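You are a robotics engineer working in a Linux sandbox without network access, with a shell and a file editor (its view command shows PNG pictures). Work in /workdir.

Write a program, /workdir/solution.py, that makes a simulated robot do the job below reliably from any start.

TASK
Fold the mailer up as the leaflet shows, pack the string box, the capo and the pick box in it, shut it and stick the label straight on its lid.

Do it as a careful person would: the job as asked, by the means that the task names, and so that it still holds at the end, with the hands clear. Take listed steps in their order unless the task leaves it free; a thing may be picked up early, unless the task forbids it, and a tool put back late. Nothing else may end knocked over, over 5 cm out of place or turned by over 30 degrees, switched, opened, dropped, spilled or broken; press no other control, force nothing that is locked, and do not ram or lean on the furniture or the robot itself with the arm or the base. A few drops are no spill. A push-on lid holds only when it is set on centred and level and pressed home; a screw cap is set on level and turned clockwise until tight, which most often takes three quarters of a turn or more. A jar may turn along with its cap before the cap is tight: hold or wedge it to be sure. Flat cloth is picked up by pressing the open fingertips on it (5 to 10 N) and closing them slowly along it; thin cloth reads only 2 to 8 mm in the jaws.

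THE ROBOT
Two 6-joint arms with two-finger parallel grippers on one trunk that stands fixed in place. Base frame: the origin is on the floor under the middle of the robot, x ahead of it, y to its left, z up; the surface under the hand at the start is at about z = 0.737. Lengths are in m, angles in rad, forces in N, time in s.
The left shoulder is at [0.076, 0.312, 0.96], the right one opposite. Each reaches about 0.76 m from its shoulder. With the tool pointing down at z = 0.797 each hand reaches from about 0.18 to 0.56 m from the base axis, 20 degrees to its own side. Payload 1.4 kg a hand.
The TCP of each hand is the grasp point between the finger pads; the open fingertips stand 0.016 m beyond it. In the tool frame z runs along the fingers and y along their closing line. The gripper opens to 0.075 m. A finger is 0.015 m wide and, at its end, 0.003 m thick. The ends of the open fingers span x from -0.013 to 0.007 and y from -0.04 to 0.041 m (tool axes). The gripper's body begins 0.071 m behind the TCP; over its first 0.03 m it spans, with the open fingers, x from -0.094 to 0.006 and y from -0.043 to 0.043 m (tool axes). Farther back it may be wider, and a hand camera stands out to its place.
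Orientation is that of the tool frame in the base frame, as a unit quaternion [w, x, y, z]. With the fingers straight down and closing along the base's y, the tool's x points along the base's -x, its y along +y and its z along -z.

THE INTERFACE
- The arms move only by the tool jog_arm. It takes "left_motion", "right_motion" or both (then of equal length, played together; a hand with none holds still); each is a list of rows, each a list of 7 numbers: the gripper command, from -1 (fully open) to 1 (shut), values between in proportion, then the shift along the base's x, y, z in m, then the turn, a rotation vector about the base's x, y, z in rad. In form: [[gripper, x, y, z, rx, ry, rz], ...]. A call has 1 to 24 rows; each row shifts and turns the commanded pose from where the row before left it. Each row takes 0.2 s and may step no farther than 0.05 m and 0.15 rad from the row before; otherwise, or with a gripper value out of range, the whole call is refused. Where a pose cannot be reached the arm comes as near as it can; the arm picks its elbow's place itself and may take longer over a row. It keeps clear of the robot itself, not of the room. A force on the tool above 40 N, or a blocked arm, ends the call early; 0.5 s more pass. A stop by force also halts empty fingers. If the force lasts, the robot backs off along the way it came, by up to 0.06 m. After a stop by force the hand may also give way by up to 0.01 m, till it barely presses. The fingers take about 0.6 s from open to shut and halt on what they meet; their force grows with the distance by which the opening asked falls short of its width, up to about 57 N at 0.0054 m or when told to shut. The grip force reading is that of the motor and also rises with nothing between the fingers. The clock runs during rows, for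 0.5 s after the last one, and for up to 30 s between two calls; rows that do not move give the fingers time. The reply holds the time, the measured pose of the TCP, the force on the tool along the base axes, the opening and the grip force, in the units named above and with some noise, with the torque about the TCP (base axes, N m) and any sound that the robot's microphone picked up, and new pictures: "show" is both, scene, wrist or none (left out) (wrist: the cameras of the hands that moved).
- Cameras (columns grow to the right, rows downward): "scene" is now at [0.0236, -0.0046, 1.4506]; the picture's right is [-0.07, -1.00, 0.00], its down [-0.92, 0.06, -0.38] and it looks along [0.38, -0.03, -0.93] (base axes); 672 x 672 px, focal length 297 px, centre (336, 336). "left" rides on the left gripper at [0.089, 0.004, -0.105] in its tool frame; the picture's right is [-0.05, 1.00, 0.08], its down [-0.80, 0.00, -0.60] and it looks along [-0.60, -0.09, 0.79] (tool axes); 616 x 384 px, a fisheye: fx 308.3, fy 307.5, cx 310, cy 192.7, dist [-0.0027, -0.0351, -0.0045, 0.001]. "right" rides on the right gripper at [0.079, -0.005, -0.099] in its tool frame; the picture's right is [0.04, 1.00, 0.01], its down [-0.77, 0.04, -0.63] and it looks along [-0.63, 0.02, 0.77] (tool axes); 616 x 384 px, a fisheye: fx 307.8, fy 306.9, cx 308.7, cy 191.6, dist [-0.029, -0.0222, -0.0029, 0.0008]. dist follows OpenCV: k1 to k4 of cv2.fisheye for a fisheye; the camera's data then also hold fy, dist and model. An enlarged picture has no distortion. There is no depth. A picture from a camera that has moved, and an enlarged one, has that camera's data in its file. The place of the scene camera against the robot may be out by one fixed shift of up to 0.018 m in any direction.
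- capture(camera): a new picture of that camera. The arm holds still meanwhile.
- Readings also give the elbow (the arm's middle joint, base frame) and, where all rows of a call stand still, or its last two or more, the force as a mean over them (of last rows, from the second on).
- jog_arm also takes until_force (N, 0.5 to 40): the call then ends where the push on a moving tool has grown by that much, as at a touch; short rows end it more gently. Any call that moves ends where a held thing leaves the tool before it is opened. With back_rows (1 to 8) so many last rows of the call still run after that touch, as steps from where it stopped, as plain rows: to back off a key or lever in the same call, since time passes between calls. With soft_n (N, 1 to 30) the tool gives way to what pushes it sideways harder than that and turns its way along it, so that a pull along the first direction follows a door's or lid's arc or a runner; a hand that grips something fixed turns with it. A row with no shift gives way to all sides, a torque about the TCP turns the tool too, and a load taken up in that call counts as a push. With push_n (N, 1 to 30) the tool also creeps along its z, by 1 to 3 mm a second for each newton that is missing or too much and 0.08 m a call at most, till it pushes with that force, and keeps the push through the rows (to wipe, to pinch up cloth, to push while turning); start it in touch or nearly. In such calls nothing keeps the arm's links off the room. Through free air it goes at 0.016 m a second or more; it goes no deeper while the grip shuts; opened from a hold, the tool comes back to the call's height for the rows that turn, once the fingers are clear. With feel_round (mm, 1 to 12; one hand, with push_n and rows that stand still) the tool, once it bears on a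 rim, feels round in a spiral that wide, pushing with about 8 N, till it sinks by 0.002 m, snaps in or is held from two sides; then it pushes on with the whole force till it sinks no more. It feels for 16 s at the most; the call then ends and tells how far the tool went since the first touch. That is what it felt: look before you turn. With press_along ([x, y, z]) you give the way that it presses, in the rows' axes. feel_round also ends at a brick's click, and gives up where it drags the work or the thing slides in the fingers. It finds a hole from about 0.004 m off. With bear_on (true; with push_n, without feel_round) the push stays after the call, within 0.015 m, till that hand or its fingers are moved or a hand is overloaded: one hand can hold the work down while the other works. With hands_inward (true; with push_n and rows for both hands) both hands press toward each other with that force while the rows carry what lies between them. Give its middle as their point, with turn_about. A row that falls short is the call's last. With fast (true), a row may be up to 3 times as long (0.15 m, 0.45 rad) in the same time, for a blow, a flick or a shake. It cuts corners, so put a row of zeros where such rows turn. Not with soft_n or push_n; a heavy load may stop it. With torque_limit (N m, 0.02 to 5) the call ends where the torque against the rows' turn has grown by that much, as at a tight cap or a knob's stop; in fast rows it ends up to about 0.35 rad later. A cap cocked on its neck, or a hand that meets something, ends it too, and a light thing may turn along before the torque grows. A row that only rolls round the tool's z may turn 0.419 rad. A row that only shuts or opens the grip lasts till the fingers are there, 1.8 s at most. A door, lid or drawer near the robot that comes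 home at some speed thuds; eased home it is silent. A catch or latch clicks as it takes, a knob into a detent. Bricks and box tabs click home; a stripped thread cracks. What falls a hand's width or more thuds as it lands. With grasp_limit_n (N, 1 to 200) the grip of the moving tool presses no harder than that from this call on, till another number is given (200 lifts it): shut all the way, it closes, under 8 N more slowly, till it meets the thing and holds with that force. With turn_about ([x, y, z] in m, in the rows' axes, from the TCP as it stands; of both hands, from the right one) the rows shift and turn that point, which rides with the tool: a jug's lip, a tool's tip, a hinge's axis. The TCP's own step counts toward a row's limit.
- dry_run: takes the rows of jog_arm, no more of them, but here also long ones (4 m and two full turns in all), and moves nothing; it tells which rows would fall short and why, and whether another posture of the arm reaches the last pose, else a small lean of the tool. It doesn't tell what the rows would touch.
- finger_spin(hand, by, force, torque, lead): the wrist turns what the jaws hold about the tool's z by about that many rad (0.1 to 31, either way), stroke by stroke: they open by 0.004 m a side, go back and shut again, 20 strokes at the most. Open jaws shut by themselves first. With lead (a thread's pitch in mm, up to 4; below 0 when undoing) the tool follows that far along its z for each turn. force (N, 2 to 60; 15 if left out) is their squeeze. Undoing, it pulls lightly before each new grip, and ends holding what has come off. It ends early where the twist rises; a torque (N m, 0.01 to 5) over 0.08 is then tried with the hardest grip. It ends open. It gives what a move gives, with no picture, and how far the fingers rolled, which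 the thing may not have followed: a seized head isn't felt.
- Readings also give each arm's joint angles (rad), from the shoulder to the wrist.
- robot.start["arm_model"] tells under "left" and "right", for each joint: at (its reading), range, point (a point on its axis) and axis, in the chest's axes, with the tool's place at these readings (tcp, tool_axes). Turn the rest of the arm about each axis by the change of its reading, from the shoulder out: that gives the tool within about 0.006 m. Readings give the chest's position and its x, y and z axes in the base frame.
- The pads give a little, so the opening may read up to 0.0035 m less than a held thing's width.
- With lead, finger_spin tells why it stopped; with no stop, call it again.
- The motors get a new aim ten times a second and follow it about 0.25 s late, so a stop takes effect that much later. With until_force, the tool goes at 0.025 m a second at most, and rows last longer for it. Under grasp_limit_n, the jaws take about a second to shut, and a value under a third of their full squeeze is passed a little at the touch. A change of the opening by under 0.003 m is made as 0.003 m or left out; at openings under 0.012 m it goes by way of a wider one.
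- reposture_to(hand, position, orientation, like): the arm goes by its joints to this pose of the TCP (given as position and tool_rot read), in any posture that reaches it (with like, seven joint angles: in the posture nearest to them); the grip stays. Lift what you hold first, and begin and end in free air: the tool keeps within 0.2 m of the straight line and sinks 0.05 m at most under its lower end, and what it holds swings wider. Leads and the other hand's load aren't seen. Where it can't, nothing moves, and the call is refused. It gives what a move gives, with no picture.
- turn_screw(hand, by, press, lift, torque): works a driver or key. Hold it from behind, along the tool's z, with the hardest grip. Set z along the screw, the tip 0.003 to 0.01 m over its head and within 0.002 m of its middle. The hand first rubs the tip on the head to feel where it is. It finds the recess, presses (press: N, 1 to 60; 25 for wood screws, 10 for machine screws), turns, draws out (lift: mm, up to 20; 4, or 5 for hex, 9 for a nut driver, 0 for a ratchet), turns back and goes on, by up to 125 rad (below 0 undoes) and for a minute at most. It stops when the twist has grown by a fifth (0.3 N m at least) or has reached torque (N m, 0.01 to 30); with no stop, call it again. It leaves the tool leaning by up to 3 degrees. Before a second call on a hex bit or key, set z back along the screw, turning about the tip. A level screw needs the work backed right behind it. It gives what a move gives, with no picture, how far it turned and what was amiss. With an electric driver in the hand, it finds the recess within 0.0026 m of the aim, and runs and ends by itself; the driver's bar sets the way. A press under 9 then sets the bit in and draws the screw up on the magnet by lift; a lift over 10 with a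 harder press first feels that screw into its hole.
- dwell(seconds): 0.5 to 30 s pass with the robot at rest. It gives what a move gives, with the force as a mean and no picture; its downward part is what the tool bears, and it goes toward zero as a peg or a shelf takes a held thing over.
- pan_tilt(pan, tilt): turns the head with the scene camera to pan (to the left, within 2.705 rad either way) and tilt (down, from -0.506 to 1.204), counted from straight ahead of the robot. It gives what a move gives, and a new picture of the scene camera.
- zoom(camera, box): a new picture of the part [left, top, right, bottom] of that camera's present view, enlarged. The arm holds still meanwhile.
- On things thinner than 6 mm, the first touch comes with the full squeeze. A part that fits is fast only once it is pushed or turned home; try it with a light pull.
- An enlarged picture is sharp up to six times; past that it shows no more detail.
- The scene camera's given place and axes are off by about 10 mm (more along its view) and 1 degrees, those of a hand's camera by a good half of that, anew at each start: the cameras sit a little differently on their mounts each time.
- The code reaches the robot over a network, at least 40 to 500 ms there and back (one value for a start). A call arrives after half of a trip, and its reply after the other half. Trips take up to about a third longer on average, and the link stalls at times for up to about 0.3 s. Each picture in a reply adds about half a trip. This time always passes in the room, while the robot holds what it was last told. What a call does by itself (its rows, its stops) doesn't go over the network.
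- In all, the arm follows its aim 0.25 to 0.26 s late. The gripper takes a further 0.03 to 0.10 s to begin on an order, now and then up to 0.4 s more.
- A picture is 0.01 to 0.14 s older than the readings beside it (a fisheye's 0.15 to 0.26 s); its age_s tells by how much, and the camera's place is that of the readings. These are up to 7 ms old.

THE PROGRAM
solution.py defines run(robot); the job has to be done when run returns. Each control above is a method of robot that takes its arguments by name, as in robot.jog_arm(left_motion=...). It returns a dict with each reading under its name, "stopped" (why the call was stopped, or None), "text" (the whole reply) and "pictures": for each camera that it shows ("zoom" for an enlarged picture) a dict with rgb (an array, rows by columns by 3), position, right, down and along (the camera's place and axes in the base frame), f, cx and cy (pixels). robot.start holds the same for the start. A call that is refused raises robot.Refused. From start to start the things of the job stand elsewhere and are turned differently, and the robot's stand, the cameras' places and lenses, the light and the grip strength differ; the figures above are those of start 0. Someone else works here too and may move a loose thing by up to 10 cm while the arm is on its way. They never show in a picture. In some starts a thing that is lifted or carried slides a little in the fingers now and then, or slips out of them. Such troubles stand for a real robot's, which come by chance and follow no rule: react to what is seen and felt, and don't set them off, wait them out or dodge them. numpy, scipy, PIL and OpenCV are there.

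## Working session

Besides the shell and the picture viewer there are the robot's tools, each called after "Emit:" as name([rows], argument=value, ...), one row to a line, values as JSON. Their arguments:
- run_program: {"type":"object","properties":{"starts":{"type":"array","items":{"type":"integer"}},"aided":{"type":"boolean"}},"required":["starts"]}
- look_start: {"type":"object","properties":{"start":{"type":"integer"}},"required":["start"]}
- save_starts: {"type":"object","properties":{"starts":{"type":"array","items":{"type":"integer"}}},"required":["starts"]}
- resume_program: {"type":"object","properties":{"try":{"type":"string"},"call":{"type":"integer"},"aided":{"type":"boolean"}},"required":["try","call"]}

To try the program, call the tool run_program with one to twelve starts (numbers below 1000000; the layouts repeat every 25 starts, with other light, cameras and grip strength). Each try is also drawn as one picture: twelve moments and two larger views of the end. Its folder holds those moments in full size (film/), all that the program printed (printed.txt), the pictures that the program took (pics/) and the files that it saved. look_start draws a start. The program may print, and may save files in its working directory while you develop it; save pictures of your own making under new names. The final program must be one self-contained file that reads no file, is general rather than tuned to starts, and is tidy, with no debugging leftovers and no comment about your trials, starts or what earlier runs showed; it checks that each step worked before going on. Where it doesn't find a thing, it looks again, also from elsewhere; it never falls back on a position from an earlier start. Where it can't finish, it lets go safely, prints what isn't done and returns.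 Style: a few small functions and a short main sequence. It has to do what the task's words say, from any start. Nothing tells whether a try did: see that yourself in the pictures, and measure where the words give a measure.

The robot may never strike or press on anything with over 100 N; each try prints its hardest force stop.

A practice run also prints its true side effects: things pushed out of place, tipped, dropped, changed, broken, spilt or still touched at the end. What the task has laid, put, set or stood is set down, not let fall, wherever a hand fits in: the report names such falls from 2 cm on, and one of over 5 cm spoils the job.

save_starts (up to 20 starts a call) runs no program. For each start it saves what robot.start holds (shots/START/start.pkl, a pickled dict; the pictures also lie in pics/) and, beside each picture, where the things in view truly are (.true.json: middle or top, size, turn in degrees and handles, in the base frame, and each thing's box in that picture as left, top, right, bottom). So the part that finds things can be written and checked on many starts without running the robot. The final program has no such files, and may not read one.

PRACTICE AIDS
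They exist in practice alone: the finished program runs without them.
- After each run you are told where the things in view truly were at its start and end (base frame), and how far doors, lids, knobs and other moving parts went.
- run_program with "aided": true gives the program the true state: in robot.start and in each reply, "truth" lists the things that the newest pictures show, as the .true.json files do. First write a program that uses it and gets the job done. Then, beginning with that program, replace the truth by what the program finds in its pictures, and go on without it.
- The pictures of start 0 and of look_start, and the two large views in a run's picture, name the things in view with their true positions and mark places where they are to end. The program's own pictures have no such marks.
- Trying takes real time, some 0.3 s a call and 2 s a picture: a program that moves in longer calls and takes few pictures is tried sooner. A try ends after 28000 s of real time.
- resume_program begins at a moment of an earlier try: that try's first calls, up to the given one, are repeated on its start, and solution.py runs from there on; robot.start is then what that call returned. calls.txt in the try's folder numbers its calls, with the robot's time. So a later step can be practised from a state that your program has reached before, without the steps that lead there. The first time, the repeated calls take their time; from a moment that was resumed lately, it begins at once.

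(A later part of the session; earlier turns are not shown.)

```bash
cd /workdir && cat src/a_geo.py src/b_model.py src/e_rig.py
```

```text
import re
from contextlib import suppress
from functools import cached_property, partial
from itertools import product
from typing import NamedTuple

import cv2
import numpy as np
from scipy.ndimage import map_coordinates
from scipy.spatial import cKDTree
from scipy.spatial.transform import Rotation

A = np.array
rad = np.radians
HANDS = LEFT, RIGHT = "left", "right"
SIDE = {LEFT: -1, RIGHT: 1}
OTHER = {LEFT: RIGHT, RIGHT: LEFT}
UP, LEVEL = A([0.0, 0.0, 1.0]), A([1.0, 1.0, 0.0])


class Trouble(Exception):
    """A step cannot be done or did not work."""


class Doubt(Trouble):
    """A thing may have been moved; nothing has been tried yet."""


# ---------------------------------------------------------------- geometry

def unit(v):
    v = A(v, float)
    return v / np.linalg.norm(v, axis=-1, keepdims=True)


def short(value, wanted, scale):
    """A cost for falling short of what is wanted."""
    return (np.maximum(wanted - value, 0) / scale) ** 2


def rot(v):
    """Matrix of a rotation vector, or matrices of many."""
    v = A(v, float)
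    return cv2.Rodrigues(v)[0] if v.ndim == 1 else Rotation.from_rotvec(v.reshape(-1, 3)).as_matrix().reshape(*v.shape, 3)


def rotvec(R):
    return cv2.Rodrigues(R)[0].ravel()


def motion(a, b):
    """The rigid motion (R, t) from one place (x, y, yaw) on the table to another."""
    R = rot(UP * (b - a))
    return R, (b - R @ a) * LEVEL


def frame(z, x=None, y=None):
    """Tool axes with the fingers along z and x (or else y) as near as may be to the way given."""
    z = unit(z)
    x = np.cross(y, z) if x is None else A(x, float)
    x = unit(x - z * (x @ z))
    return np.stack([x, np.cross(z, x), z], 1)


DOWN = frame([0, 0, -1], x=[-1, 0, 0])


def leaning(toward, tilt, roll):
    """Tool axes for a hand whose body leans by tilt toward a level direction, its camera rolled away from the robot."""
    return rot(np.cross(UP, unit(toward)) * rad(tilt)) @ rot(UP * rad(roll)) @ DOWN


LEANS = [(tilt, leaning([np.cos(toward), np.sin(toward), 0], tilt, roll)) for tilt in (0, 15, 30, 43, 55)
         for toward in rad(np.arange(0, 360 if tilt else 1, 30)) for roll in range(-120, 121, 30)]
# ---------------------------------------------------------------- the mailer's cut pattern
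# Mailer frame: origin under the middle of its floor, u to the right, v toward the lid, in mm.

CARD = 2.8


def mirrored(half):
    return half + [(-u, v) for u, v in half[::-1]]


def cut_pattern():
    """For each panel: its parent, a point of the crease between them, the crease's axis, its outline."""
    panels = {
        "floor": (None, (0, 0), (1, 0), mirrored([(98.4, -61.4), (98.4, 61.4)])),
        "front": ("floor", (0, -61.4), (-1, 0),
                  mirrored([(0, -106.5), (7, -109.4), (10.5, -116.4), (95, -116.4), (95, -61.4)])),
        "back": ("floor", (0, 61.4), (1, 0), mirrored([(95, 61.4), (95, 116.5)])),
        "lid": ("back", (0, 116.5), (1, 0), mirrored([(87, 116.5), (87, 236)])),
        "tuck": ("lid", (0, 236), (1, 0), mirrored([(82.4, 236), (82.4, 262), (80, 273), (72, 281.3), (61, 284)])),
    }
    ear = [(95, 64), (149.5, 64), (152.2, 67), (152.2, 98.5), (128, 111.7), (95, 114.4)]
    wing = [(87, 118), (99, 122.5), (111.5, 133.5), (123.5, 151), (132.8, 170), (132.8, 212.8), (87, 228.6)]
    inner = [(213, 20), (216.2, 22), (216.2, 42.5), (213, 44.5), (213, 55.6), (160, 58.5)]
    for k, s in (("R", 1), ("L", -1)):
        for name, parent, u0, outline in (
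                ("fear", "front", 95, [(u, -v) for u, v in ear[::-1]]),
                ("bear", "back", 95, ear),
                ("outer", "floor", 98.4, [(98.4, -62), (153.4, -62), (153.4, 62), (98.4, 62)]),
                ("top", "outer" + k, 153.4, [(153.4, -58.7), (160, -58.5), (160, 58.5), (153.4, 58.7)]),
                ("inner", "top" + k, 160, [(u, -v) for u, v in inner[::-1]] + inner),
                ("wing", "lid", 87, wing)):
            panels[name + k] = (parent, (s * u0, 0), (0, -s), [(s * u, v) for u, v in outline][::s])
    return panels


PANELS = cut_pattern()
CREASES = list(PANELS)[1:]
SLOTS = [[(a * u, b * v) for u, v in ((89.6, 19), (89.6, 45), (94, 45), (94, 19))][::a * b]
         for a in (1, -1) for b in (1, -1)]


def flat(points):
    """Points of the pattern as they lie in the unfolded card's middle plane (m)."""
    return np.c_[A(points, float), np.full(len(points), CARD / 2)] / 1000


def fold(angles, R0=np.eye(3), t0=np.zeros(3)):
    """The rigid motion (R, t) of every panel for these crease angles."""
    out = {"floor": (R0, t0)}
    for name, angle in zip(CREASES, angles):
        parent, (u, v), (a, b), _ = PANELS[name]
        R, t = out[parent]
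        r, c = rot([a * angle, b * angle, 0]), A([u, v, CARD / 2]) / 1000
        out[name] = (R @ r, t + R @ (c - r @ c))
    return out


def edge_samples(step=4):
    """Points along the pattern's edges: panel number, place, direction, and whether it is a crease or a slit."""
    outlines = [A(p[3], np.float32) for p in PANELS.values()]
    rows = []
    for k, poly in enumerate(outlines + [A(s, np.float32) for s in SLOTS]):
        for a, b in zip(poly, np.roll(poly, -1, 0)):
            length = np.linalg.norm(b - a)
            if length < 7:
                continue
            d, n = (b - a) / length, max(1, int((length - 4) / step))
            for s in 2 + (length - 4) * (np.arange(n) + 0.5) / n:
                p, slot = a + d * s, k >= len(outlines)
                near = [not slot and any(cv2.pointPolygonTest(o, (float(p[0] + d[1] * w), float(p[1] - d[0] * w)), False) >= 0
                                         for o in outlines) for w in (0.3, 4)]
                rows.append((0 if slot else k, *p, *d, near[0], near[1] and not near[0]))
    rows = A(rows)
    return rows[:, 0].astype(int), flat(rows[:, 1:3]), np.c_[rows[:, 3:5], 0 * rows[:, 0]], rows[:, 5] > 0, rows[:, 6] > 0


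EDGE_PANEL, EDGE_POINT, EDGE_WAY, EDGE_CREASE, EDGE_SLIT = edge_samples()
PANEL_POINTS = {name: np.r_[EDGE_POINT[EDGE_PANEL == k][::2],
                            flat(panel[3] + [(u, v) for u in range(-210, 211, 10) for v in range(-110, 290, 10)
                                             if cv2.pointPolygonTest(A(panel[3], np.float32), (u, v), False) > 0])]
                for k, (name, panel) in enumerate(PANELS.items())}
SIDES = {name: np.concatenate([np.stack([flat(poly), flat(poly[1:] + poly[:1])], 1) for poly in SLOTS * (name == "floor") + [panel[3]]])
         for name, panel in PANELS.items()}
SIDE_BENT = {name: cKDTree(EDGE_POINT[EDGE_CREASE]).query(sides.mean(1))[0] < 0.003 for name, sides in SIDES.items()}
# ---------------------------------------------------------------- moving

OPEN = 0.075
TRUNK_CORNER = A([0.185, -0.5, 0.868])


class Pose(NamedTuple):
    """A waypoint: the point between the fingertips, the tool's axes, the opening and the force to press with."""
    p: np.ndarray
    R: np.ndarray
    gap: float = 0.0
    force: np.ndarray = np.zeros(3)

    def toward(self, other, share):
        return Pose(self.p + (other.p - self.p) * share, rot(rotvec(other.R @ self.R.T) * share) @ self.R,
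                    other.gap, self.force + (other.force - self.force) * share)

    def moved(self, by=0.0, **changes):
        return self._replace(p=self.p + by, **changes)

    def eased(self, by=0.0, **changes):
        """The pose without its force."""
        return self.moved(by, force=np.zeros(3), **changes)

    def back(self, distance, **changes):
        """The pose drawn back along the fingers."""
        return self.eased(-distance * self.R[:, 2], **changes)

    def carried(self, R, t):
        return Pose(R @ self.p + t, R @ self.R, self.gap, R @ self.force)


class Way(list):
    """Waypoints in named stretches."""

    def __init__(self, **stretches):
        super().__init__(pose for stretch in stretches.values() for pose in stretch)
        vars(self).update(stretches)

    def carried(self, R, t):
        return Way(**{name: [pose.carried(R, t) for pose in stretch] for name, stretch in vars(self).items()})


class Block(NamedTuple):
    middle: np.ndarray
    axes: np.ndarray
    half: np.ndarray

    def distance(self, points):
        beyond = np.abs((points - self.middle) @ self.axes) - self.half
        return np.linalg.norm(np.maximum(beyond, 0), axis=-1) + np.minimum(beyond.max(-1), 0)


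class Rig:
    """The robot, moved by true fingertip poses."""

    sounds, adrift = "", False

    def __init__(self, robot):
        self.robot, self.now = robot, dict(robot.start)
        self.arms = {h: Arm(self.now, h) for h in HANDS}
        self.world = World(self.arms)
        self.sent = {h: read_pose(self.now, h) for h in HANDS}      # the command, as the readings would give it
        self.goal = {h: Pose(*self.sent[h], OPEN) for h in HANDS}   # where the fingertips are meant to be
        self.obstacles = {"robot": Block(TRUNK_CORNER * UP, np.eye(3), np.abs([*TRUNK_CORNER[:2], 0.035]))}
        self.table = Block(np.zeros(3), np.eye(3), A([2, 2, 2]))    # the space over the table, until its edge is seen
        self.trim = {h: np.zeros(3) for h in HANDS}                 # what is added to make up for friction
        self.exits = {}                                             # the ways by which hands let go of what they hold
        self.doubts = []                                            # places where a thing was not seen past the arms

    def call(self, control, **arguments):
        self.now.update(getattr(self.robot, control)(**arguments))
        self.sounds += "".join(re.findall(r"heard:.*", self.now["text"]))
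        return self.now

    def heard(self, sound):
        """How often this was heard since the last asking."""
        count, self.sounds = self.sounds.count(sound), ""
        return count

    def gap(self, hand):
        return self.now[hand + "_finger_gap"]

    def joints(self, hand):
        return A(self.now[hand + "_joint angles"])[JOINTS]

    def pose(self, hand):
        self.world.reset(self.world.PLAY[hand], 0, 0)
        return self.world.true_pose(hand, self.joints(hand), *read_pose(self.now, hand))

    def miss(self, hand):
        return self.goal[hand].p - self.pose(hand)[0]

    def command_for(self, hand, pose):
        """The command that brings the fingertips to a true pose and makes them press as wanted."""
        arm, q = self.arms[hand], self.world.joints_for(hand, pose.p, pose.R, pose.force)
        q -= arm.sag(q)
        beyond = q - np.clip(q, arm.range[:, 0] + 0.01, arm.range[:, 1] - 0.01)
        if (np.abs(beyond) > [0.04, 0.04, 0.5, 0.06, 0.06, 0.15]).any():
            raise Trouble(f"the {hand} hand cannot reach {np.round(pose.p, 3).tolist()}")
        return arm.forward(q - beyond + [0, beyond[2] / 2, 0, beyond[2] / 2, 0, 0])[:2]

    def interpolate(self, ways, step, turn, last):
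        """Cut the hands' ways into steps that they take together."""
        steps = {h: [] for h in ways}
        for k in range(max(map(len, ways.values()))):
            to = {h: way[min(k, len(way) - 1)] for h, way in ways.items()}
            n = max(max((np.linalg.norm(to[h].p - last[h].p) + 0.002 * np.linalg.norm(to[h].force - last[h].force)) / step,
                        np.linalg.norm(rotvec(to[h].R @ last[h].R.T)) / turn, k == 0 or to[h].gap != last[h].gap) for h in ways)
            for h in ways:
                steps[h] += [last[h].toward(to[h], s) for s in np.linspace(0, 1, int(np.ceil(n - 1e-3)) + 1)[1:]]
            last = to
        return steps

    def rows(self, hand, poses):
        """The rows that take a hand's command through these poses."""
        rows = []
        for pose, (p1, R1) in [(pose, self.command_for(hand, pose.moved(self.trim[hand]))) for pose in poses]:
            p0, R0 = self.sent[hand]
            shift, spin = p1 - R1 @ TIP - (p0 - R0 @ TIP), rotvec(R1 @ R0.T)
            shift, spin = shift / max(1, np.linalg.norm(shift) / 0.0499), spin / max(1, np.linalg.norm(spin) / 0.1499)
            self.sent[hand], self.goal[hand] = (p0 - R0 @ TIP + shift + rot(spin) @ R0 @ TIP, rot(spin) @ R0), pose
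            rows.append([float(n) for n in (1 - 2 * pose.gap / OPEN, *shift, *spin)])
        return rows

    def move(self, ways, step=0.035, turn=0.13, wait=0, **options):
        """Take the hands along their waypoints. A stop takes both hands' commands back to where they are."""
        steps = {h: way + way[-1:] * wait for h, way in self.interpolate(ways, step, turn, self.goal).items()}
        while any(steps.values()):
            self.call("jog_arm", **{h + "_motion": self.rows(h, way[:24]) for h, way in steps.items()}, **options)
            done, stopped = 24, self.now["stopped"]
            if stopped or "out of reach" in self.now["text"]:
                meant, self.adrift = dict(self.goal), True
                for h in HANDS:
                    if stopped or h + " hand out of reach" in self.now["text"]:
                        self.sent[h], self.goal[h] = read_pose(self.now, h), Pose(*self.pose(h), meant[h].gap)
                        self.trim[h] = np.zeros(3)
                slip = re.search(r"row (\d+).*left the tool", stopped or "")
                if not slip:
                    raise Trouble("an arm was stopped on its way")
                done = int(slip[1])
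                self.move({h: [steps[h][done - 1] if h in steps else meant[h]] for h in HANDS}, step=0.015)
            steps = {h: way[done:] for h, way in steps.items()}

    def push(self, hand, way, **options):
        """Move a hand that pushes the card, while the hand that holds the card down pushes back."""
        hold = self.goal[OTHER[hand]]
        self.move({hand: way, OTHER[hand]: [hold.moved(force=hold.force * UP - 0.8 * pose.force * LEVEL) for pose in way]}, **options)

    def settle(self, *hands, within=0.0015, most=0.008):
        """Make up for the joints' friction; a hand that presses down keeps its height."""
        for _ in range(4):
            miss = {h: self.miss(h) * (LEVEL if self.goal[h].force.any() else 1) for h in hands}
            miss = {h: m for h, m in miss.items() if np.linalg.norm(m) > within}
            if not miss:
                return
            for h in miss:
                self.trim[h] = np.clip(self.trim[h] + miss[h], -most, most)
            self.move({h: [self.goal[h]] for h in miss})

    def track(self, hand, way, stride=0.014, most=0.03):
        """Push card along waypoints, making up for what the hand stays behind, while the other hand holds against it."""
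        other, path = OTHER[hand], self.interpolate({hand: way}, stride / 8, 0.035, self.goal)[hand]
        places, (p0, R0) = A([pose.p for pose in path]), self.pose(other)
        reached, stalls, drift = 0, 0, np.zeros(3)
        while reached < len(path) - 2 and stalls < 4:
            aim = min(reached + 8, len(path) - 1)
            self.push(hand, [path[aim].moved(drift)], step=stride / 1.5)
            p1, R1 = self.pose(other)
            drift = (p1 - p0 + np.cross(rotvec(R1 @ R0.T) * UP, places[aim] - p0) * (self.gap(other) > 0.001)) * LEVEL
            trim = self.trim[hand] + 0.8 * self.miss(hand)
            self.trim[hand] = trim / max(1, np.linalg.norm(trim) / most)
            misses = np.linalg.norm(places[reached:aim + 1] + drift - self.pose(hand)[0], axis=1)
            gain = (misses - 1e-4 * np.arange(len(misses))).argmin()
            reached, stalls = reached + gain, 0 if gain else stalls + 1
            self.watch(hand, drift)
        self.world.x[self.world.BOX][:3] += (self.pose(other)[0] - p0) * LEVEL

    def watch(self, hand, drift):
        pass

    def room(self, points):
        return np.min([block.distance(points) for block in self.obstacles.values()], 0)

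    def rate(self, hand, options, card, tips=0.0):
        """Costs and ball centres of a hand's options (dislike, waypoints). Fingertips that are to touch nothing need that much room."""
        arm, first, radii = self.arms[hand], 0 if tips else 2, np.maximum(RADII, tips * (np.arange(len(RADII)) < 2))
        p, R, gap, force = (A([[pose[k] for pose in way] for _, way in options]) for k in range(4))
        q, sent = arm.inverse(p, R), self.world.joints_for(hand, p, R, force)
        slack, centres = np.minimum(arm.slack(q), arm.slack(sent)).min(1), arm.balls(q, gap)
        lowest = (R[:, :, 2] @ HAND_CORNERS.T + gap[..., None] * (R[:, :, 2] @ CORNER_SPREAD.T)).min(2) + p[..., 2]
        support = np.where(force[..., 2] < -1, -self.table.distance(p), 1)
        room = np.min([2 * (lowest - self.at(0, 0, 4)[2]), (self.room(centres) - radii).min(2), support], (0, 2))
        cost, fit = np.full(len(options), np.inf), (slack > 0.01) & (room > -0.003)
        near = cKDTree(card).query(centres[fit, :, first:], distance_upper_bound=0.065 + tips)[0] - radii[first:]
        cost[fit] = (short(near, 0.001, 0.0015) + short(near, LEEWAY[first:], 0.007) + short(near, 0.035, 0.025) * (tips > 0)).max(2).sum(1)
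        cost += A([o[0] for o in options]) + short(room, 0.02, 0.006) + short(slack, 0.2, 0.07)
        return cost, np.stack([centres, arm.balls(sent, gap)], 2)

    def weigh(self, plans, tips=0.0, least=np.inf):
        """The least cost of the hands' plans (options, card to keep clear of) together, and the ways that have it."""
        plans, rated, ways = {**plans, **{h: ([(0, [self.goal[h]])], None) for h in HANDS if h not in plans}}, [], None
        for hand, (options, card) in plans.items():
            cost, balls = self.rate(hand, options, [-UP] if card is None else card, tips)
            rated.append((hand, np.zeros(1) if card is None else cost, balls))
            if rated[-1][1].min() >= least:
                return np.inf, None
        (one, cost1, balls1), (two, cost2, balls2) = sorted(rated, key=lambda r: len(r[1]))
        for i in np.argsort(cost1)[:30]:
            for rivals in np.array_split(np.argsort(cost2), 1 + len(cost2) // 100):
                rivals = rivals[cost1[i] + cost2[rivals] < least]
                if not len(rivals):
                    break
                apart = distance_apart(balls1[i], balls2[rivals])
                cost = np.where(apart > -0.003, cost1[i] + cost2[rivals] + short(apart, 0.04, 0.006), np.inf)
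                if cost.min() < least:
                    least, ways = cost.min(), {one: plans[one][0][i][1], two: plans[two][0][rivals[cost.argmin()]][1]}
        return (least, ways) if ways else (np.inf, None)

    def best(self, plans, tips=0.0):
        ways = self.weigh(plans, tips)[1]
        if not ways:
            raise Trouble("the arms have no room for a move")
        return {h: ways[h] for h in plans}

    def travel(self, targets, tips=0.004):
        """Take the hands to these poses through free air, with that much room for the fingertips and what they hold."""
        def ways(hand):
            arm, a, b = self.arms[hand], self.goal[hand], targets[hand]
            q0, q1 = arm.inverse(a.p, a.R), arm.inverse(b.p, b.R)
            line = np.clip(q0 + np.outer(np.interp(range(1, 27), (4, 23), (0, 1)), q1 - q0), *(arm.range + [0.06, -0.06]).T)
            for lift, aside, fold_in in product((0, 0.07, 0.15, 0.25, 0.4, 0.6), (0, 0.15, 0.35), (0, 0.5, 1)):
                detour = A([-aside, -lift * (1 + fold_in), lift * fold_in * 1.2, 0, 0, 0])
                q = np.clip(line + np.outer(np.interp(range(1, 27), (0, 6, 21, 27), (0, 1, 1, 0)), detour),
                            np.minimum(line, arm.range[:, 0] + 0.15), np.maximum(line, arm.range[:, 1] - 0.15))
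                yield 4 * np.abs(detour).sum(), [*map(Pose, *arm.forward(q)[:2], [a.gap] * 12 + [b.gap] * 14), b]
        moving = [h for h in targets if not np.allclose(targets[h].p, self.goal[h].p)]
        if moving:
            self.trim.update({h: np.zeros(3) for h in moving})
            best = self.best({h: (list(ways(h)), self.world.card()) for h in moving}, tips)
            self.move({h: way[2::3] for h, way in best.items()}, step=0.045, turn=0.145)

    def parked(self, hand, swing=0.9):
        """A pose out of the head's sight of the table, turned as near to this far outward as there is room."""
        options = [(3 * abs(angle - swing), [Pose(self.arms[hand].points[0] * LEVEL + turn @ [0.235, 0, 0.95], turn @ DOWN, OPEN)])
                   for angle in np.arange(-0.7, 1.3, 0.1) for turn in [rot(-UP * SIDE[hand] * angle)]]
        return options[self.rate(hand, options, [-UP])[0].argmin()][1][0]

    def park(self, swing=0.9):
        """Take the hands out of the way. A stop leaves their commands off the readings, so these are then set anew."""
        self.travel({h: self.parked(h, swing) for h in HANDS})
        for hand in HANDS * self.adrift:
            (p, R), self.sent[hand] = self.sent[hand], read_pose(self.now, hand)
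            with suppress(self.robot.Refused):
                self.call("reposture_to", hand=hand, position=(p - R @ TIP).tolist(), like=self.now[hand + "_joint angles"],
                          orientation=np.roll(Rotation.from_matrix(R).as_quat(), 1).tolist())
                self.sent[hand] = p, R
        self.adrift = False

    def view(self, name):
        self.call("dwell", seconds=0.5)
        return self.world.aim(View(self.call("capture", camera=name)["pictures"][name], name, self.now, self.arms))

    def close_view(self, centre, half):
        """An enlarged picture of the scene around a point."""
        head = self.head
        head.p, head.R = head.told
        uv, size = head.project(centre), head.f[0] * half / ((centre - head.p) @ head.R[:, 2])
        corner = np.clip(uv - size, 0, A(head.rgb.shape[1::-1]) - 1 - 2 * size).astype(int)
        box = [int(n) for n in (*corner, *(corner + int(2 * size)))]
        return self.world.aim(View(self.call("zoom", camera="scene", box=box)["pictures"]["zoom"], "scene", self.now, self.arms))

    def turn_head(self, pan, tilt):
        self.head = View(self.call("pan_tilt", pan=pan, tilt=tilt)["pictures"]["scene"], "scene", self.now, self.arms)
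        return self.head

    # Places and ways in the mailer's frame (mm, degrees).

    def at(self, u, v, w=0):
        R, t = self.world.box()
        return t + R @ A([u, v, w]) / 1000

    def way(self, u, v, w=0):
        return self.world.box()[0] @ unit([u, v, w])

    def local(self, p):
        R, t = self.world.box()
        return (p - t) @ R * 1000
```

```bash
cd /workdir && cat dev/dbg.py dev/off.py; cat mk.py mo evall
```

```text
# ---- development helpers
import pickle,base64,zlib,time,builtins,traceback,io
np.set_printoptions(suppress=True,precision=1,linewidth=170)
RIG=[None]
def MOCK(rig=None): return type((rig or RIG[0]).robot).__name__=='Mock'
def print(*a,**k):
    r=RIG[0]; a=(getattr(r,'n',0),)+a
    if r is None or MOCK(r): builtins.print(*a,**k)
    else:
        with open('trace.txt','a') as f: builtins.print(*a,file=f,**k)
def wrap(owner,name):
    def deco(f):
        old=getattr(owner,name) if owner else globals()[name]
        def new(*a,**k): return f(old,*a,**k)
        if owner: setattr(owner,name,new)
        else: globals()[name]=new
    return deco
TRUTH={}
@wrap(Rig,'call')
def _(old,self,control,**k):
    RIG[0]=self; self.now.pop('truth',None); r=old(self,control,**k); self.n=getattr(self,'n',0)+1
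    if 1:
        t=r.get('truth') or []; TRUTH.update({x['name']:dict(x,n=self.n) for x in (t['things'] if isinstance(t,dict) else t)})
    if control in('jog_arm','dwell'):
        extra=[l for l in r['text'].split('\n') if l and not l.startswith(('t:','left_','right_','chest','head','truth','left joints','right joints','pictures','stops so far'))]
        if r['stopped'] or extra: print('  !',(r['stopped'] or '')[:90],[e[:100] for e in extra if 'stopped' not in e[:12].lower()])
    return r
class PK(pickle.Pickler):
    def persistent_id(s,o):
        if isinstance(o,(Pose,Block)): return (type(o).__name__,tuple(o))
        if isinstance(o,(Arm,World)): return (type(o).__name__,{k:v for k,v in vars(o).items() if k!='prior'})
        if isinstance(o,View): return ('View',{k:v for k,v in dict(vars(o),rgb=o.rgb.shape,hands=None,marks=None).items() if k not in('cues','clues')})
class UP_(pickle.Unpickler):
    def persistent_load(s,i):
        c=globals()[i[0]]
        if isinstance(i[1],tuple): return c(*i[1])
        o=c.__new__(c); vars(o).update(i[1])
        if c is View: o.rgb=np.zeros(o.rgb,np.uint8)
        return o
def mark(rig,name=None):
    if MOCK(rig) and name is None: return
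    d={k:v for k,v in vars(rig).items() if k!='robot'}; d['now']={k:v for k,v in rig.now.items() if k not in('pictures','truth')}; d['TRUTH']=TRUTH
    with open(f'mark_{name or rig.n}.pkl','wb') as f: PK(f).dump(d)
def restore(robot):
    d=min((UP_(io.BytesIO(zlib.decompress(base64.b64decode(s)))).load() for s in STATE),key=lambda d:abs(d['now']['t']-robot.start['t'])+100*sum(np.abs(A(d['now'][h+'_joint angles'])-robot.start[h+'_joint angles']).sum() for h in HANDS)); TRUTH.update(d.pop('TRUTH'))
    for a in d['arms'].values(): a.straight=.2403; a.range[2,0]=.44
    if type(robot).__name__=="Mock": robot.resume(d)
    rig=RIG[0]=Rig.__new__(Rig); rig.robot=robot; vars(rig).update(d); rig.now.update(robot.start); rig.world.arms=rig.arms; rig.world.locked={k:rig.world.angle(k)+(k in('front','back') and isinstance(rig.world.locked,list)) for k in rig.world.locked}
    if MOCK(rig) and 'rundir' not in globals(): mock_vision(rig)
    return rig
SHORT={'front wall':'front','back wall':'back','lid':'lid','tuck flap':'tuck'}
for s_,k_ in(('right','R'),('left','L')):
    for a_,b_ in(('front ear','fear'),('back ear','bear'),('outer wall','outer'),('wall top','top'),('inner wall','inner'),('lid wing','wing')): SHORT[s_+' '+a_]=b_+k_
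def angles(): return {SHORT[n[7:]]:t['now'] for n,t in TRUTH.items() if n.startswith('mailer') and 'now' in t and t.get('n',0)>=RIG[0].n-1}
LAST={}
def box_error(rig):
    m=TRUTH.get('mailer')
    if not m: return ''
    e=rig.world.place()-[*m['centre'][:2],rad(m['yaw'])]; e=A([e[0]*1000,e[1]*1000,(np.degrees(e[2])+180)%360-180])
    return 'err %s'%e.round().astype(int)+(' TILT %s'%m['tilt'] if m['tilt']>1 else '')
def tell(rig,tag='',est=True):
    a=angles(); ch={k:v for k,v in sorted(a.items()) if abs(v-LAST.get(k,0))>1.5 or est and abs(v-rig.world.angle(k))>6}; LAST.update(ch); p=rig.world.place()
    print(' ',tag,'(%.3f %.3f %.0f)'%(p[0],p[1],np.degrees(p[2])),box_error(rig),' '.join(f'{k}={v:.0f}'+(f'~{rig.world.angle(k):.0f}' if est and abs(v-rig.world.angle(k))>2 else '') for k,v in ch.items()))
def overlay(rig,view,name):
    im=view.rgb.copy(); uv,good=view.marks
    for q,g in zip(uv,good): cv2.circle(im,(int(round(q[0])),int(round(q[1]))),1,(0,255,0) if g else (255,0,0),-1)
    cv2.imwrite(f'ov_{rig.n:03d}_{name}.jpg',im[...,::-1])
def peek(rig,u=0,v=20,w=30,half=.2,tag='peek'):
    if not MOCK(rig): rig.close_view(rig.at(u,v,w),half); tell(rig,tag,False)
def show(rig,h,tag=''):
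    R=rig.world.box()[0]
    print(tag,h[0],'at',rig.local(rig.pose(h)[0]).round().astype(int),'e',((rig.goal[h].p-rig.pose(h)[0])@R*1000).round().astype(int),'F',(A(rig.now[h+'_wrist_force'])@R).round().astype(int),'trim',(rig.trim[h]@R*1000).round().astype(int),'gap %.1f'%(rig.gap(h)*1000))
def describe(rig,P):
    R=rig.world.box()[0].T@P.R; b=-R[:,2]
    return f"{rig.local(P.p).round().astype(int)} t{np.degrees(np.arccos(min(b[2],1))):.0f}@{np.degrees(np.arctan2(b[1],b[0])):.0f} c@{np.degrees(np.arctan2(R[1,0],R[0,0])):.0f}"
def why(rig,h,options,card=None,n=2):
    card=rig.world.card() if card is None else card
    cost,balls=rig.rate(h,options,card,False); arm=rig.arms[h]
    sl=[arm.slack(arm.inverse(A([p.p for p in o[1]]),A([p.R for p in o[1]]))).min() for o in options]
    for i in np.lexsort((-A(sl),cost))[:n]:
        way=options[i][1]; q=arm.inverse(A([p.p for p in way]),A([p.R for p in way])); S=np.minimum(q-arm.range[:,0],arm.range[:,1]-q); c=balls[i,:,0]
        def at(M): k=np.unravel_index(M.argmin(),M.shape); return '%.0f@%d/%d'%(M.min()*1000,*k)
        s='table '+at((c[...,2]-RADII-rig.at(0,0)[2])+(np.arange(len(RADII))<2))
        for name,b in rig.obstacles.items():
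            D=b.distance(c)-RADII
            if D.min()<.02: s+=f' {name} '+at(D)
        print('   why',h[0],i,'cost %.1f d%.1f'%(cost[i],options[i][0]),'slack',at(S),s,'card',at(cKDTree(card).query(c)[0]-RADII+(np.arange(len(RADII))<2)),'|',describe(rig,way[len(way)//2]))
COST=[0]
@wrap(Rig,'weigh')
def _(old,self,plans,tips=0.0,least=np.inf):
    r=old(self,plans,tips,least)
    if least==np.inf: COST[:]=r[0],plans
    return r
def explain(rig,plans,ways):
    for h,(o,c) in plans.items(): why(rig,h,[x for x in o if x[1] is ways[h]] if ways else o,c)
@wrap(Rig,'best')
def _(old,self,plans,tips=0.0):
    try: w=old(self,plans,tips)
    except Trouble: print('  no plan','travel' if tips else ''); explain(self,plans,None); raise
    if not tips or COST[0]>25: print('  best %.0f'%COST[0],'travel' if tips else ' | '.join(h[0]+describe(self,w[h][0]) for h in w))
    if COST[0]>25: explain(self,plans,w)
    return w
@wrap(None,'make_room')
def _(old,rig,plans,wish):
    t=time.process_time(); last=[]
    def plan():
        p=plans(); last.append((rig.world.place().copy(),p)); return p
    try: w=old(rig,plan,wish)
    except Trouble: print('  no room'); explain(rig,plans(),None); raise
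    plans=[p for pl,p in last if np.allclose(pl,rig.world.place())][-1]; now={h:([(0,w[h])],plans[h][1]) for h in plans}
    c=rig.weigh(now)[0]
    print('  plan %.0f %.0fs'%(c,time.process_time()-t),' | '.join(h[0]+describe(rig,w[h][0]) for h in plans))
    if c>15: explain(rig,now,None)
    return w
@wrap(None,'move_mailer')
def _(old,rig,goal):
    print('  MOVE to (%.3f %.3f %.0f)'%(*goal[:2],np.degrees(goal[2])),'crowd',crowding(rig,np.linspace(rig.world.place(),goal,5))); old(rig,goal)
@wrap(World,'see')
def _(old,self,view,*a,**k):
    rig=RIG[0]
    if rig is not None and MOCK(rig) and not hasattr(rig,'offline'): return True
    p=self.place(); x0=self.x.copy(),self.P.copy(); r=old(self,view,*a,**k); d=self.place()-p
    if rig is not None and not MOCK(rig) and not LOOKING and rig.stage!='finding the things': record(rig,view.name,x0,None)
    if rig is None or MOCK(rig): return r
    overlay(rig,view,view.name[0])
    if not r or view.share<.7 or np.linalg.norm(d[:2])>.0025 or abs(d[2])>.02: print('   see',view.name,'%.2f'%view.share,'n',len(view.marks[0]),(d*[1000,1000,57.3]).round(1),box_error(rig))
    return r
@wrap(None,'look')
def _(old,rig,*a):
    if MOCK(rig) and not hasattr(rig,'offline'): return
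    x0=rig.world.x.copy(),rig.world.P.copy(); LOOKING.append(rig.n+1)
    try: old(rig,*a)
    finally:
        n=LOOKING.pop(); tell(rig,'look')
        if not MOCK(rig): record(rig,'zoom',x0,[{k:list(v) for k,v in c.items()} for c in a],n)
LOOKING=[]; CHEAT=False
def record(rig,name,x0,searches,n=None):
    with open('data.pkl','ab') as f: pickle.dump(dict(n=n or rig.n,name=name,x=x0[0],P=x0[1],searches=searches,stage=rig.stage,now={k:v for k,v in rig.now.items() if k not in('pictures','truth','text')},angles=angles(),box=TRUTH.get('mailer'),after=rig.world.x.copy(),locked=dict(rig.world.locked)),f)
FMAX={h:0 for h in HANDS}
@wrap(Rig,'move')
def _(old,self,ways,*a,**k):
    old(self,ways,*a,**k)
    for h in HANDS: FMAX[h]=max(FMAX[h],np.linalg.norm(self.now[h+'_wrist_force']))
    if k.get('wait',0)>=10 and not MOCK(self) and TRUTH: tell(self,' peak',False)
@wrap(None,'let_go')
def _(old,rig):
    if not MOCK(rig) and TRUTH: tell(rig,' done F%.0f/%.0f'%tuple(FMAX.values()),False)
    FMAX.update({h:0 for h in HANDS}); old(rig)
@wrap(None,'persist')
def _(old,rig,what,step,*a):
    def st(n):
        mark(rig); print('-',what,n,'t=%.0f'%rig.now['t']); step(n)
    return old(rig,what,st,*a)
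@wrap(None,'locate')
def _(old,rig,name,near):
    if MOCK(rig) and not hasattr(rig,'offline'): rig.park(); return rig.obstacles[name]
    b=old(rig,name,near); t=TRUTH.get(name)
    if t:
        e=(b.middle-t['centre'])*1000; dy=(np.degrees(np.arctan2(b.axes[1,0],b.axes[0,0]))-t['yaw']-90*(name=='label')+90)%180-90
        if np.linalg.norm(e)>4 or abs(dy)>2.5 or t['tilt']>2: print('  locate',name,'err',e,'%.1f'%dy,'tilt',t['tilt'])
    return b
_pose,_gap,_heard=Rig.pose,Rig.gap,Rig.heard
Rig.pose=lambda s,h: (s.goal[h].p.copy(),s.goal[h].R) if MOCK(s) else _pose(s,h)
Rig.gap=lambda s,h: max(s.goal[h].gap,.009 if any(f.name=='take_hold' for f in traceback.extract_stack()) else .04 if s.stage.startswith('pack') else .0022) if MOCK(s) else _gap(s,h)
Rig.heard=lambda s,n: 1 if MOCK(s) else _heard(s,n)
def true_block(t,turn=0): return Block(A(t['centre']),rot(UP*rad((t['yaw']+turn+90)%180-90)),A(t['size'])[[1,0,2] if turn else [0,1,2]]/2)
def mock_vision(rig):
    global find_item,find_label
    seen=[]; find_label=lambda view,*a: (seen.append(1) if view.name!="scene" else None) or (rig.obstacles["label"] if seen else None)
    find_item=lambda name,*a: rig.obstacles[name]; World.search=lambda *a: 0
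def mock_bearings(rig):
    T={t['name']:t for t in rig.robot.start['truth']}; m=T['mailer']; w=rig.world; rig.turn_head(0,1.15)
    w.x[w.BOX]=[*m['centre'][:2],m['centre'][2]-.0014,0,0,rad(m['yaw'])]; w.reset(slice(None),w.x,0); middle=rig.at(0,0)
    for n in ITEMS: rig.obstacles[n]=true_block(T[n])
    note_label(rig,true_block(T['label'],90))
    rig.obstacles['tray']=true_block(T['spares tray']) if 'spares tray' in T else Block(rig.obstacles['capo'].middle*LEVEL+middle*UP,frame(UP,x=rig.obstacles['pick box'].middle-rig.obstacles['string box'].middle),A([.143,.085,.005]))
    view=rig.head; yaws=np.arcsin(rig.obstacles['label'].axes[1,0])+rad(np.arange(-6,7,1.5))
    rig.table=find_border(view,-brownness(view.rgb),.8,middle-[.17,0,0],(.11,.01),yaws)
    rig.obstacles["leaflet"]=find_border(view,whiteness(view.rgb),.36,rig.table.middle,(.04,.08),yaws)
    mock_vision(rig)
    rig.park()
def drive(robot,last=None,first=None):
    rig=RIG[0]=restore(robot) if STATE else Rig(robot); todo=list(steps()); names=[n for n,_ in todo]
    todo=todo[names.index(first or getattr(rig,'stage',names[0])):]; t0=time.time(); ok='ok'
    try:
        for name,step in todo:
            rig.stage=name; rig.n=getattr(rig,'n',0); mark(rig)
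            (mock_bearings if MOCK(rig) and step is get_bearings else step)(rig)
            if step is get_bearings: tell(rig,'bearings'); print('  table',(rig.table.middle-rig.table.axes[:,0]*.5)*1000,'leaflet',(rig.obstacles['leaflet'].middle-rig.obstacles['leaflet'].axes[:,0]*.5)*1000)
            if MOCK(rig): mark(rig,name.replace(' ','_'))
            if last and last in name: break
    except Exception as e:
        ok='FAILED '+name+': '+repr(e); print('ERROR',ok,[(f.name,f.lineno) for f in traceback.extract_tb(e.__traceback__) if f.name not in('new','_','st')][1:])
    if not MOCK(rig): mark(rig)
    print('END',ok,'t=%.0f real %.0f cpu %.0f'%(rig.now['t'],time.time()-t0,time.process_time()))
    return rig
@wrap(None,'prise')
def _(old,rig,hand,way):
    old(rig,hand,way)
    if not MOCK(rig): tell(rig,' prised',False)
@wrap(None,'pinch')
def _(old,rig,hand,*a):
    try: old(rig,hand,*a)
    except Trouble:
        show(rig,hand); rig.view(hand); tell(rig,' nopinch',False); raise
@wrap(None,'press_label')
def _(old,rig):
    def rep():
        if MOCK(rig): return
        v=rig.close_view(rig.at(0,0),.16); b=find_label(v,rig.at(0,0,LID_TOP)-UP*LABEL_HEIGHT,.13); t=TRUTH.get('label'); m=TRUTH.get('mailer')
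        print('  label seen',b and (rig.local(b.middle),np.degrees(np.arcsin(b.axes[:,0]@rig.way(1,0))).round(1)),'true',t and ((A(t['centre'])-m['centre'])@rot(UP*rad(m['yaw']))*1000,round(t['yaw']-m['yaw'],1)))
    rep(); old(rig); rep()
def lidstate(rig,tag=''):
    a=angles(); print('   ',tag,' '.join(f'{k}={a[k]:.0f}' for k in('front','back','lid','tuck','wingL','wingR') if k in a),box_error(rig))
def watching(*names):
    def _w(self,hand,drift):
        a=angles(); show(self,hand,' '.join(f'{k}={a[k]:.0f}' for k in names if k in a))
    Rig.watch=_w
@wrap(None,'better_place')
def _(old,rig,plan,wish,least):
    c=COST[0]; g=old(rig,plan,wish,least)
    if g is not None: print('  here %.0f'%c,'-> goal (%.2f %.2f %.0f)'%(*g[:2],np.degrees(g[2])),'dislike %.0f'%place_dislikes(rig,wish)[np.abs(PLACES-g).sum(1).argmin()])
    return g
@wrap(Rig,'call')
def _(old,self,control,**k):
    r=old(self,control,**k)
    if not MOCK(self):
        fs=[f.name+':%d'%f.lineno for f in traceback.extract_stack() if f.name not in('new','_','st','call','move','push','<lambda>')]
        with open('log.pkl','ab') as f: pickle.dump(dict(n=self.n,control=control,by=fs[-2:],now={k:v for k,v in r.items() if k!='pictures'},goal={h:tuple(g) for h,g in self.goal.items()},trim=dict(self.trim),pose={h:self.world.true_pose(h,self.joints(h),*read_pose(r,h)) for h in HANDS},x=self.world.x.copy()),f)
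    return r
@wrap(None,'shows_in_slot')
def _(old,rig,name):
    if MOCK(rig): return np.abs(rig.local(rig.obstacles[name].middle)[:2]).max()<70
    r=old(rig,name); t=TRUTH.get(name); m=TRUTH.get('mailer')
    if t and m:
        l=(A(t['centre'])-m['centre'])@rot(UP*rad(m['yaw']))*1000
        if r or np.abs(l[:2]).max()<100: print('  slot',r,l.round(),'yaw %.0f'%((t['yaw']-m['yaw'])%180),'tilt',t['tilt'])
    return r
"""offline: load src + dbg, restore a mark, load a picture as a View"""
import sys,glob,json,pickle,zlib,base64,os
sys.path.insert(0,'/workdir'); sys.path.insert(0,'/workdir/dev')
from PIL import Image
from m import rundir
from mock import Mock
exec(compile(''.join(open(f).read()+'\n' for f in sorted(glob.glob('/workdir/src/*.py')))+open('/workdir/dev/dbg.py').read(),'all','exec'))
def load(run,name):
    global STATE
    d=rundir(run) if run!='mock' else '/tmp/mock'
    STATE=[base64.b64encode(zlib.compress(open(f'{d}/mark_{name}.pkl','rb').read()))]; r=restore(Mock(int(d.split('start')[-1])%25 if run!='mock' else 13)); r.offline=1; return r
def picture(rig,run,pic):
    f=glob.glob(f'{rundir(run)}/pics/{pic}*.png')[0]; d=json.load(open(f[:-3]+'json')); d['rgb']=A(Image.open(f).convert('RGB'))
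    n=f[:-4].split('_')[-1]; return View(d,'scene' if n=='zoom' else n,rig.now,rig.arms)
def mockrig(n):
    rig=RIG[0]=Rig(Mock(n)); rig.stage=''; mock_bearings(rig); return rig
def records(run):
    out=[]
    with open(rundir(run)+'/data.pkl','rb') as f:
        while True:
            try: out.append(dict(pickle.load(f),run=run))
            except EOFError: return out
def stage(rig,r):
    rig.now.update(r['now']); rig.world.x,rig.world.P=r['x'].copy(),r['P'].copy(); rig.n=r['n']; return rig.world.aim(picture(rig,r['run'],picname(r['run'],r['n'])))
def picname(run,n):
    d=rundir(run); calls=[int(l.split()[0]) for l in open(d+'/calls.txt') if l.split()[3] in('zoom','capture','pan_tilt')]
    pics=sorted((os.path.basename(f)[:-4] for f in glob.glob(d+'/pics/*.png') if '/000_' not in f),key=lambda s:int(s.split('_')[0]))
    return pics[calls.index(n)-len(calls)]
def sheet(ims,cols,w):
    ims=[cv2.resize(i,(w,i.shape[0]*w//i.shape[1]),interpolation=cv2.INTER_AREA) for i in ims]; h=max(i.shape[0] for i in ims)
    M=np.zeros((h*-(-len(ims)//cols),w*cols,3),np.uint8)
    for k,i in enumerate(ims): M[k//cols*h:k//cols*h+i.shape[0],k%cols*w:k%cols*w+w]=i if i.ndim==3 else i[...,None]
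    Image.fromarray(M).save('/tmp/a.png')
#!/usr/bin/env python3
# mk.py EXP [RUN MARK]...: build solution.py from src + dev/dbg.py + dev/EXP.py (+ embedded states)
import sys,glob,os,zlib,base64
from m import rundir
s=''.join(open(f).read().rstrip()+'\n\n\n' for f in sorted(glob.glob('src/*.py')))
if sys.argv[1]=='final': s=s.rstrip()+'\n'
else:
    s+=open('dev/dbg.py').read()+'\n'; st=[]
    for run,mark in zip(sys.argv[2::2],sys.argv[3::2]):
        d=rundir(run) if run!='mock' else '/tmp/mock'; st.append(base64.b64encode(zlib.compress(open(f'{d}/mark_{mark}.pkl','rb').read()))); print('resume',os.path.basename(d),'call',mark)
    s+='STATE=%r\n'%st
    s+=open(f'dev/{sys.argv[1]}.py').read()
open('solution.py','w').write(s); compile(s,'s','exec')
#!/bin/sh
./mk.py "$@" && python3 dev/mock.py ${S:-13}
#!/bin/sh
# evall RUN...: re-run find on the recorded looks, print the doubtful ones
echo "$@" | tr ' ' '\n' | OMP_NUM_THREADS=1 OPENBLAS_NUM_THREADS=1 xargs -P2 -I{} sh -c 'python3 dev/ev.py {} > /tmp/ev_{}.txt 2>&1'; for r in "$@"; do cat /tmp/ev_$r.txt; done > /tmp/e0.txt
sed 's/  */ /g; s/ [0-9.]*s / /; s/start//; s/err \[ *-\?[012] *-\?[012] *-\?[01]\]//' /tmp/e0.txt | awk '$3<0.6 || /~/ || /err/' | cut -c1-100 | awk '{printf "%s| ", $0} NR%3==0 {print ""}'; wc -l /tmp/e0.txt
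```

```bash
cd /workdir && cat dev/ev.py; sed -n '/^class Camera/,$p' src/c_arm.py; cat dev/mock.py | head -70
```

```text
exec(open('/workdir/dev/off.py').read())
print=builtins.print
def drawn(rig,v,text=''):
    c=cv2.resize(rig.world.sketch(v),None,fx=2,fy=2); im=v.rgb.astype(float); a=c[...,1:].max(2)[...,None]/255*.55
    im=(im*(1-a)+a*np.where(c[...,1:2]>c[...,2:],[0,120,255],[0,255,0])).astype(np.uint8)
    uv,g=v.marks
    for q in uv[~g]: cv2.circle(im,(int(q[0]+.5),int(q[1]+.5)),1,(255,0,0),-1)
    im=np.ascontiguousarray(im[70:590] if v.name=='scene' else im); cv2.putText(im,text,(5,im.shape[0]-10),0,.8,(255,255,0),2); return im
if __name__=='__main__':
  ims=[]
  for arg in sys.argv[1:]:
    run,*ns=arg.split(','); rig=load('102_start3',0) if not glob.glob(rundir(run)+'/mark_*') else load(run,min(int(f.split('_')[-1][:-4]) for f in glob.glob(rundir(run)+'/mark_*'))); w=rig.world; est=None
    for r in records(run):
        if r['searches'] is None or ns and str(r['n']) not in ns: continue
        v=stage(rig,r); w.locked=r.get('locked') or {k:w.angle(k)+(k in FORE) for k in CREASES if r['stage'] and any(abs(w.angle(k)-a)<1e-3 for a in(88,90,84,96)) and not any(k in c for c in r['searches']) and (k in FORE or w.angle('outer'+k[-1] if k[-1] in'LR' else 'lid')>80) and not any('outer'+k[-1] in c for c in r['searches'])}
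        r['searches']=[{k:range(-30,121,3) if 'ear' in k and max(a)>100 else a for k,a in c.items()} for c in r['searches']]; t=time.time(); ok=w.find(v,*r['searches']); TRUTH['mailer']=r['box']
        names=[k for c in r['searches'] for k in c]
        print(run[4:],r['n'],'%.2f'%v.share,box_error(rig),'%.1fs'%(time.time()-t),' '.join(f"{'*'*(k in names)}{k}={a:.0f}~{w.angle(k):.0f}" for k,a in r['angles'].items() if abs(a-w.angle(k))>6 and k not in w.locked),*[f"{k}~{w.angle(k):.0f}" for k in names if ns])
        if ns: ims.append(drawn(rig,v,str(r['n'])))
  if ims: sheet(ims,3 if len(ims)>4 else 2,560 if len(ims)>4 else 672)
class Camera:
    """A picture with its lens and its place."""

    def __init__(self, picture):
        self.rgb = picture["rgb"]
        self.p = A(picture["position"], float)
        self.R = Rotation.from_matrix(A([picture[k] for k in ("right", "down", "along")]).T).as_matrix()
        self.f = A([picture["f"], picture.get("fy", picture["f"])])
        self.centre = A([picture["cx"], picture["cy"]]) - 0.5
        self.lens = [*picture["dist"][::-1], 1] if picture.get("dist") is not None else None

    def project(self, X):
        d = (X - self.p) @ self.R
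        if self.lens is None:
            return self.centre + self.f * d[..., :2] / np.maximum(d[..., 2:], 1e-3)
        r = np.linalg.norm(d[..., :2], axis=-1, keepdims=True) + 1e-12
        angle = np.minimum(np.arctan2(r, d[..., 2:]), 1.4)
        return self.centre + self.f * d[..., :2] / r * angle * np.polyval(self.lens, angle ** 2)

    def ray(self, uv):
        xy = (A(uv, float) - self.centre) / self.f
        if self.lens is None:
            return unit(np.concatenate([xy, np.ones_like(xy[..., :1])], -1)) @ self.R.T
        angle = r = np.linalg.norm(xy, axis=-1, keepdims=True) + 1e-12
        for _ in range(8):
            angle = r / np.polyval(self.lens, angle ** 2)
        return np.concatenate([xy / r * np.sin(angle), np.cos(angle)], -1) @ self.R.T

    def on_level(self, uv, z):
        """Where the rays of these pixels meet the height z."""
        d = self.ray(uv)
        return self.p + d * (z - self.p[2]) / d[..., 2:]

    def sees(self, uv, border=4):
        inside = ((uv > border) & (uv < A(self.rgb.shape[1::-1]) - 1 - border)).all(-1)
        return inside if self.lens is None else inside & (np.linalg.norm((uv - self.centre) / self.f, axis=-1) < 0.93)


def sample(image, uv):
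    return map_coordinates(image, [uv[..., 1], uv[..., 0]], order=1, mode="nearest")


def brownness(rgb):
    smooth = cv2.GaussianBlur(rgb.astype(np.float32), (0, 0), 0.7) + 8
    return np.log(smooth[..., 0] / smooth[..., 2])


def whiteness(rgb):
    return np.log(cv2.GaussianBlur(rgb.astype(np.float32), (0, 0), 0.5).min(2) + 8)


def flutes(rgb):
    """The small dark spots that the card's flutes show on its cut faces."""
    light = np.log(cv2.GaussianBlur(rgb.astype(np.float32).mean(2), (0, 0), 0.7) + 8)
    return cv2.GaussianBlur(cv2.morphologyEx(light, cv2.MORPH_BLACKHAT, disc(7)), (0, 0), 1.5)


def disc(width):
    return cv2.getStructuringElement(cv2.MORPH_ELLIPSE, (int(width) | 1,) * 2)
"""kinematic stand-in for the robot: catches crashes and out-of-reach rows"""
import sys,pickle,json,runpy,os,numpy as np
sys.path.insert(0,'/workdir/dev')
from base import *
class Refused(Exception): pass
class Mock:
    Refused=Refused
    def __init__(s,n):
        s.start=pickle.load(open(f'/workdir/shots/{n}/start.pkl','rb'))
        T={}
        for c in['scene','left','right']:
            for t in json.load(open(f'/workdir/shots/{n}/pics/000_{c}.true.json'))['things']: T[t['name']]=t
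        s.start['truth']=list(T.values()); s.r=dict(s.start); s.k={h:Kin(s.start,h) for h in('left','right')}; s.n=0; s.t=0
        s.c={h:(A(s.r[h+'_position']),quat(s.r[h+'_tool_rot'])) for h in s.k}
    def resume(s,d):
        s.r.update(d['now']); s.start=dict(s.r); s.c={h:(p-R@A([-.002,0,.016]),R) for h,(p,R) in d['sent'].items()}
    def reply(s,text=''):
        s.n+=1; r=dict(s.r); r['text']=text; r['stopped']=None; r['t']=s.t; r['pictures']=dict(s.start['pictures'],zoom=s.start['pictures']['scene']); return r
    def jog_arm(s,left_motion=None,right_motion=None,**k):
        text=[]
        for h,rows in(('left',left_motion),('right',right_motion)):
            if rows is None: continue
            assert 1<=len(rows)<=24
            p,R=s.c[h]; q=A(s.r[h+'_joint angles'])[J]; bad=None
            for i,row in enumerate(rows):
                row=A(row); assert abs(row[0])<=1 and np.linalg.norm(row[1:4])<=.05 and np.linalg.norm(row[4:])<=.15,row
                p=p+row[1:4]; R=rotv(row[4:])@R; q,e=s.k[h].ik(p,R,q,.004)
                if e>1e-3:
                    bad=bad or f'{h} hand out of reach row {i} q {np.round(q,2)} e {e:.3f}'; p,R=s.k[h].fk(q)[:2]
            if bad: text.append(bad)
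            s.c[h]=(p,R); qq=np.zeros(7); qq[J]=q; s.r[h+'_joint angles']=list(qq); s.r[h+'_position']=list(p); x=Rot.from_matrix(R).as_quat(); s.r[h+'_tool_rot']=[x[3],*x[:3]]
            s.r[h+'_finger_gap']=.075*(1-rows[-1][0])/2
        s.t+=.2*len(left_motion or right_motion)+.5
        return s.reply('\n'.join(text))
    def __getattr__(s,n): return lambda **k:s.reply()
if __name__=='__main__':
    os.makedirs('/tmp/mock',exist_ok=True); os.chdir('/tmp/mock')
    import traceback; sys.excepthook=lambda t,v,b:print("ERROR",repr(v),[(f.name,f.lineno) for f in traceback.extract_tb(b)][1:])
    m=Mock(int(sys.argv[1])); runpy.run_path(os.environ.get('SOL','/workdir/solution.py'))['run'](m); print('mock calls',m.n,'t',m.t)
```

```bash
cd /workdir && python3 dev/ev.py 118_start2,278,320 118_start5,697 118_start7,380 118_start22,227
```

```text
start2 278 0.60 err [1 2 0] 1.3s wingL=1~-41 back~52 bearL~25
start2 320 0.61 err [0 2 0] 1.3s wingL=0~-85 back~37 bearL~48
start5 697 0.65 err [-1  0  0] 1.8s *wingL=90~25 lid~-2 wingL~25
start7 380 0.59 err [1 0 0] 1.2s wingR=-0~43 fearR~90
start22 227 0.16 err [ 5  6 -3] 0.9s bearL=9~31 wingL=1~9 back=46~34 tuck=-0~-23
```

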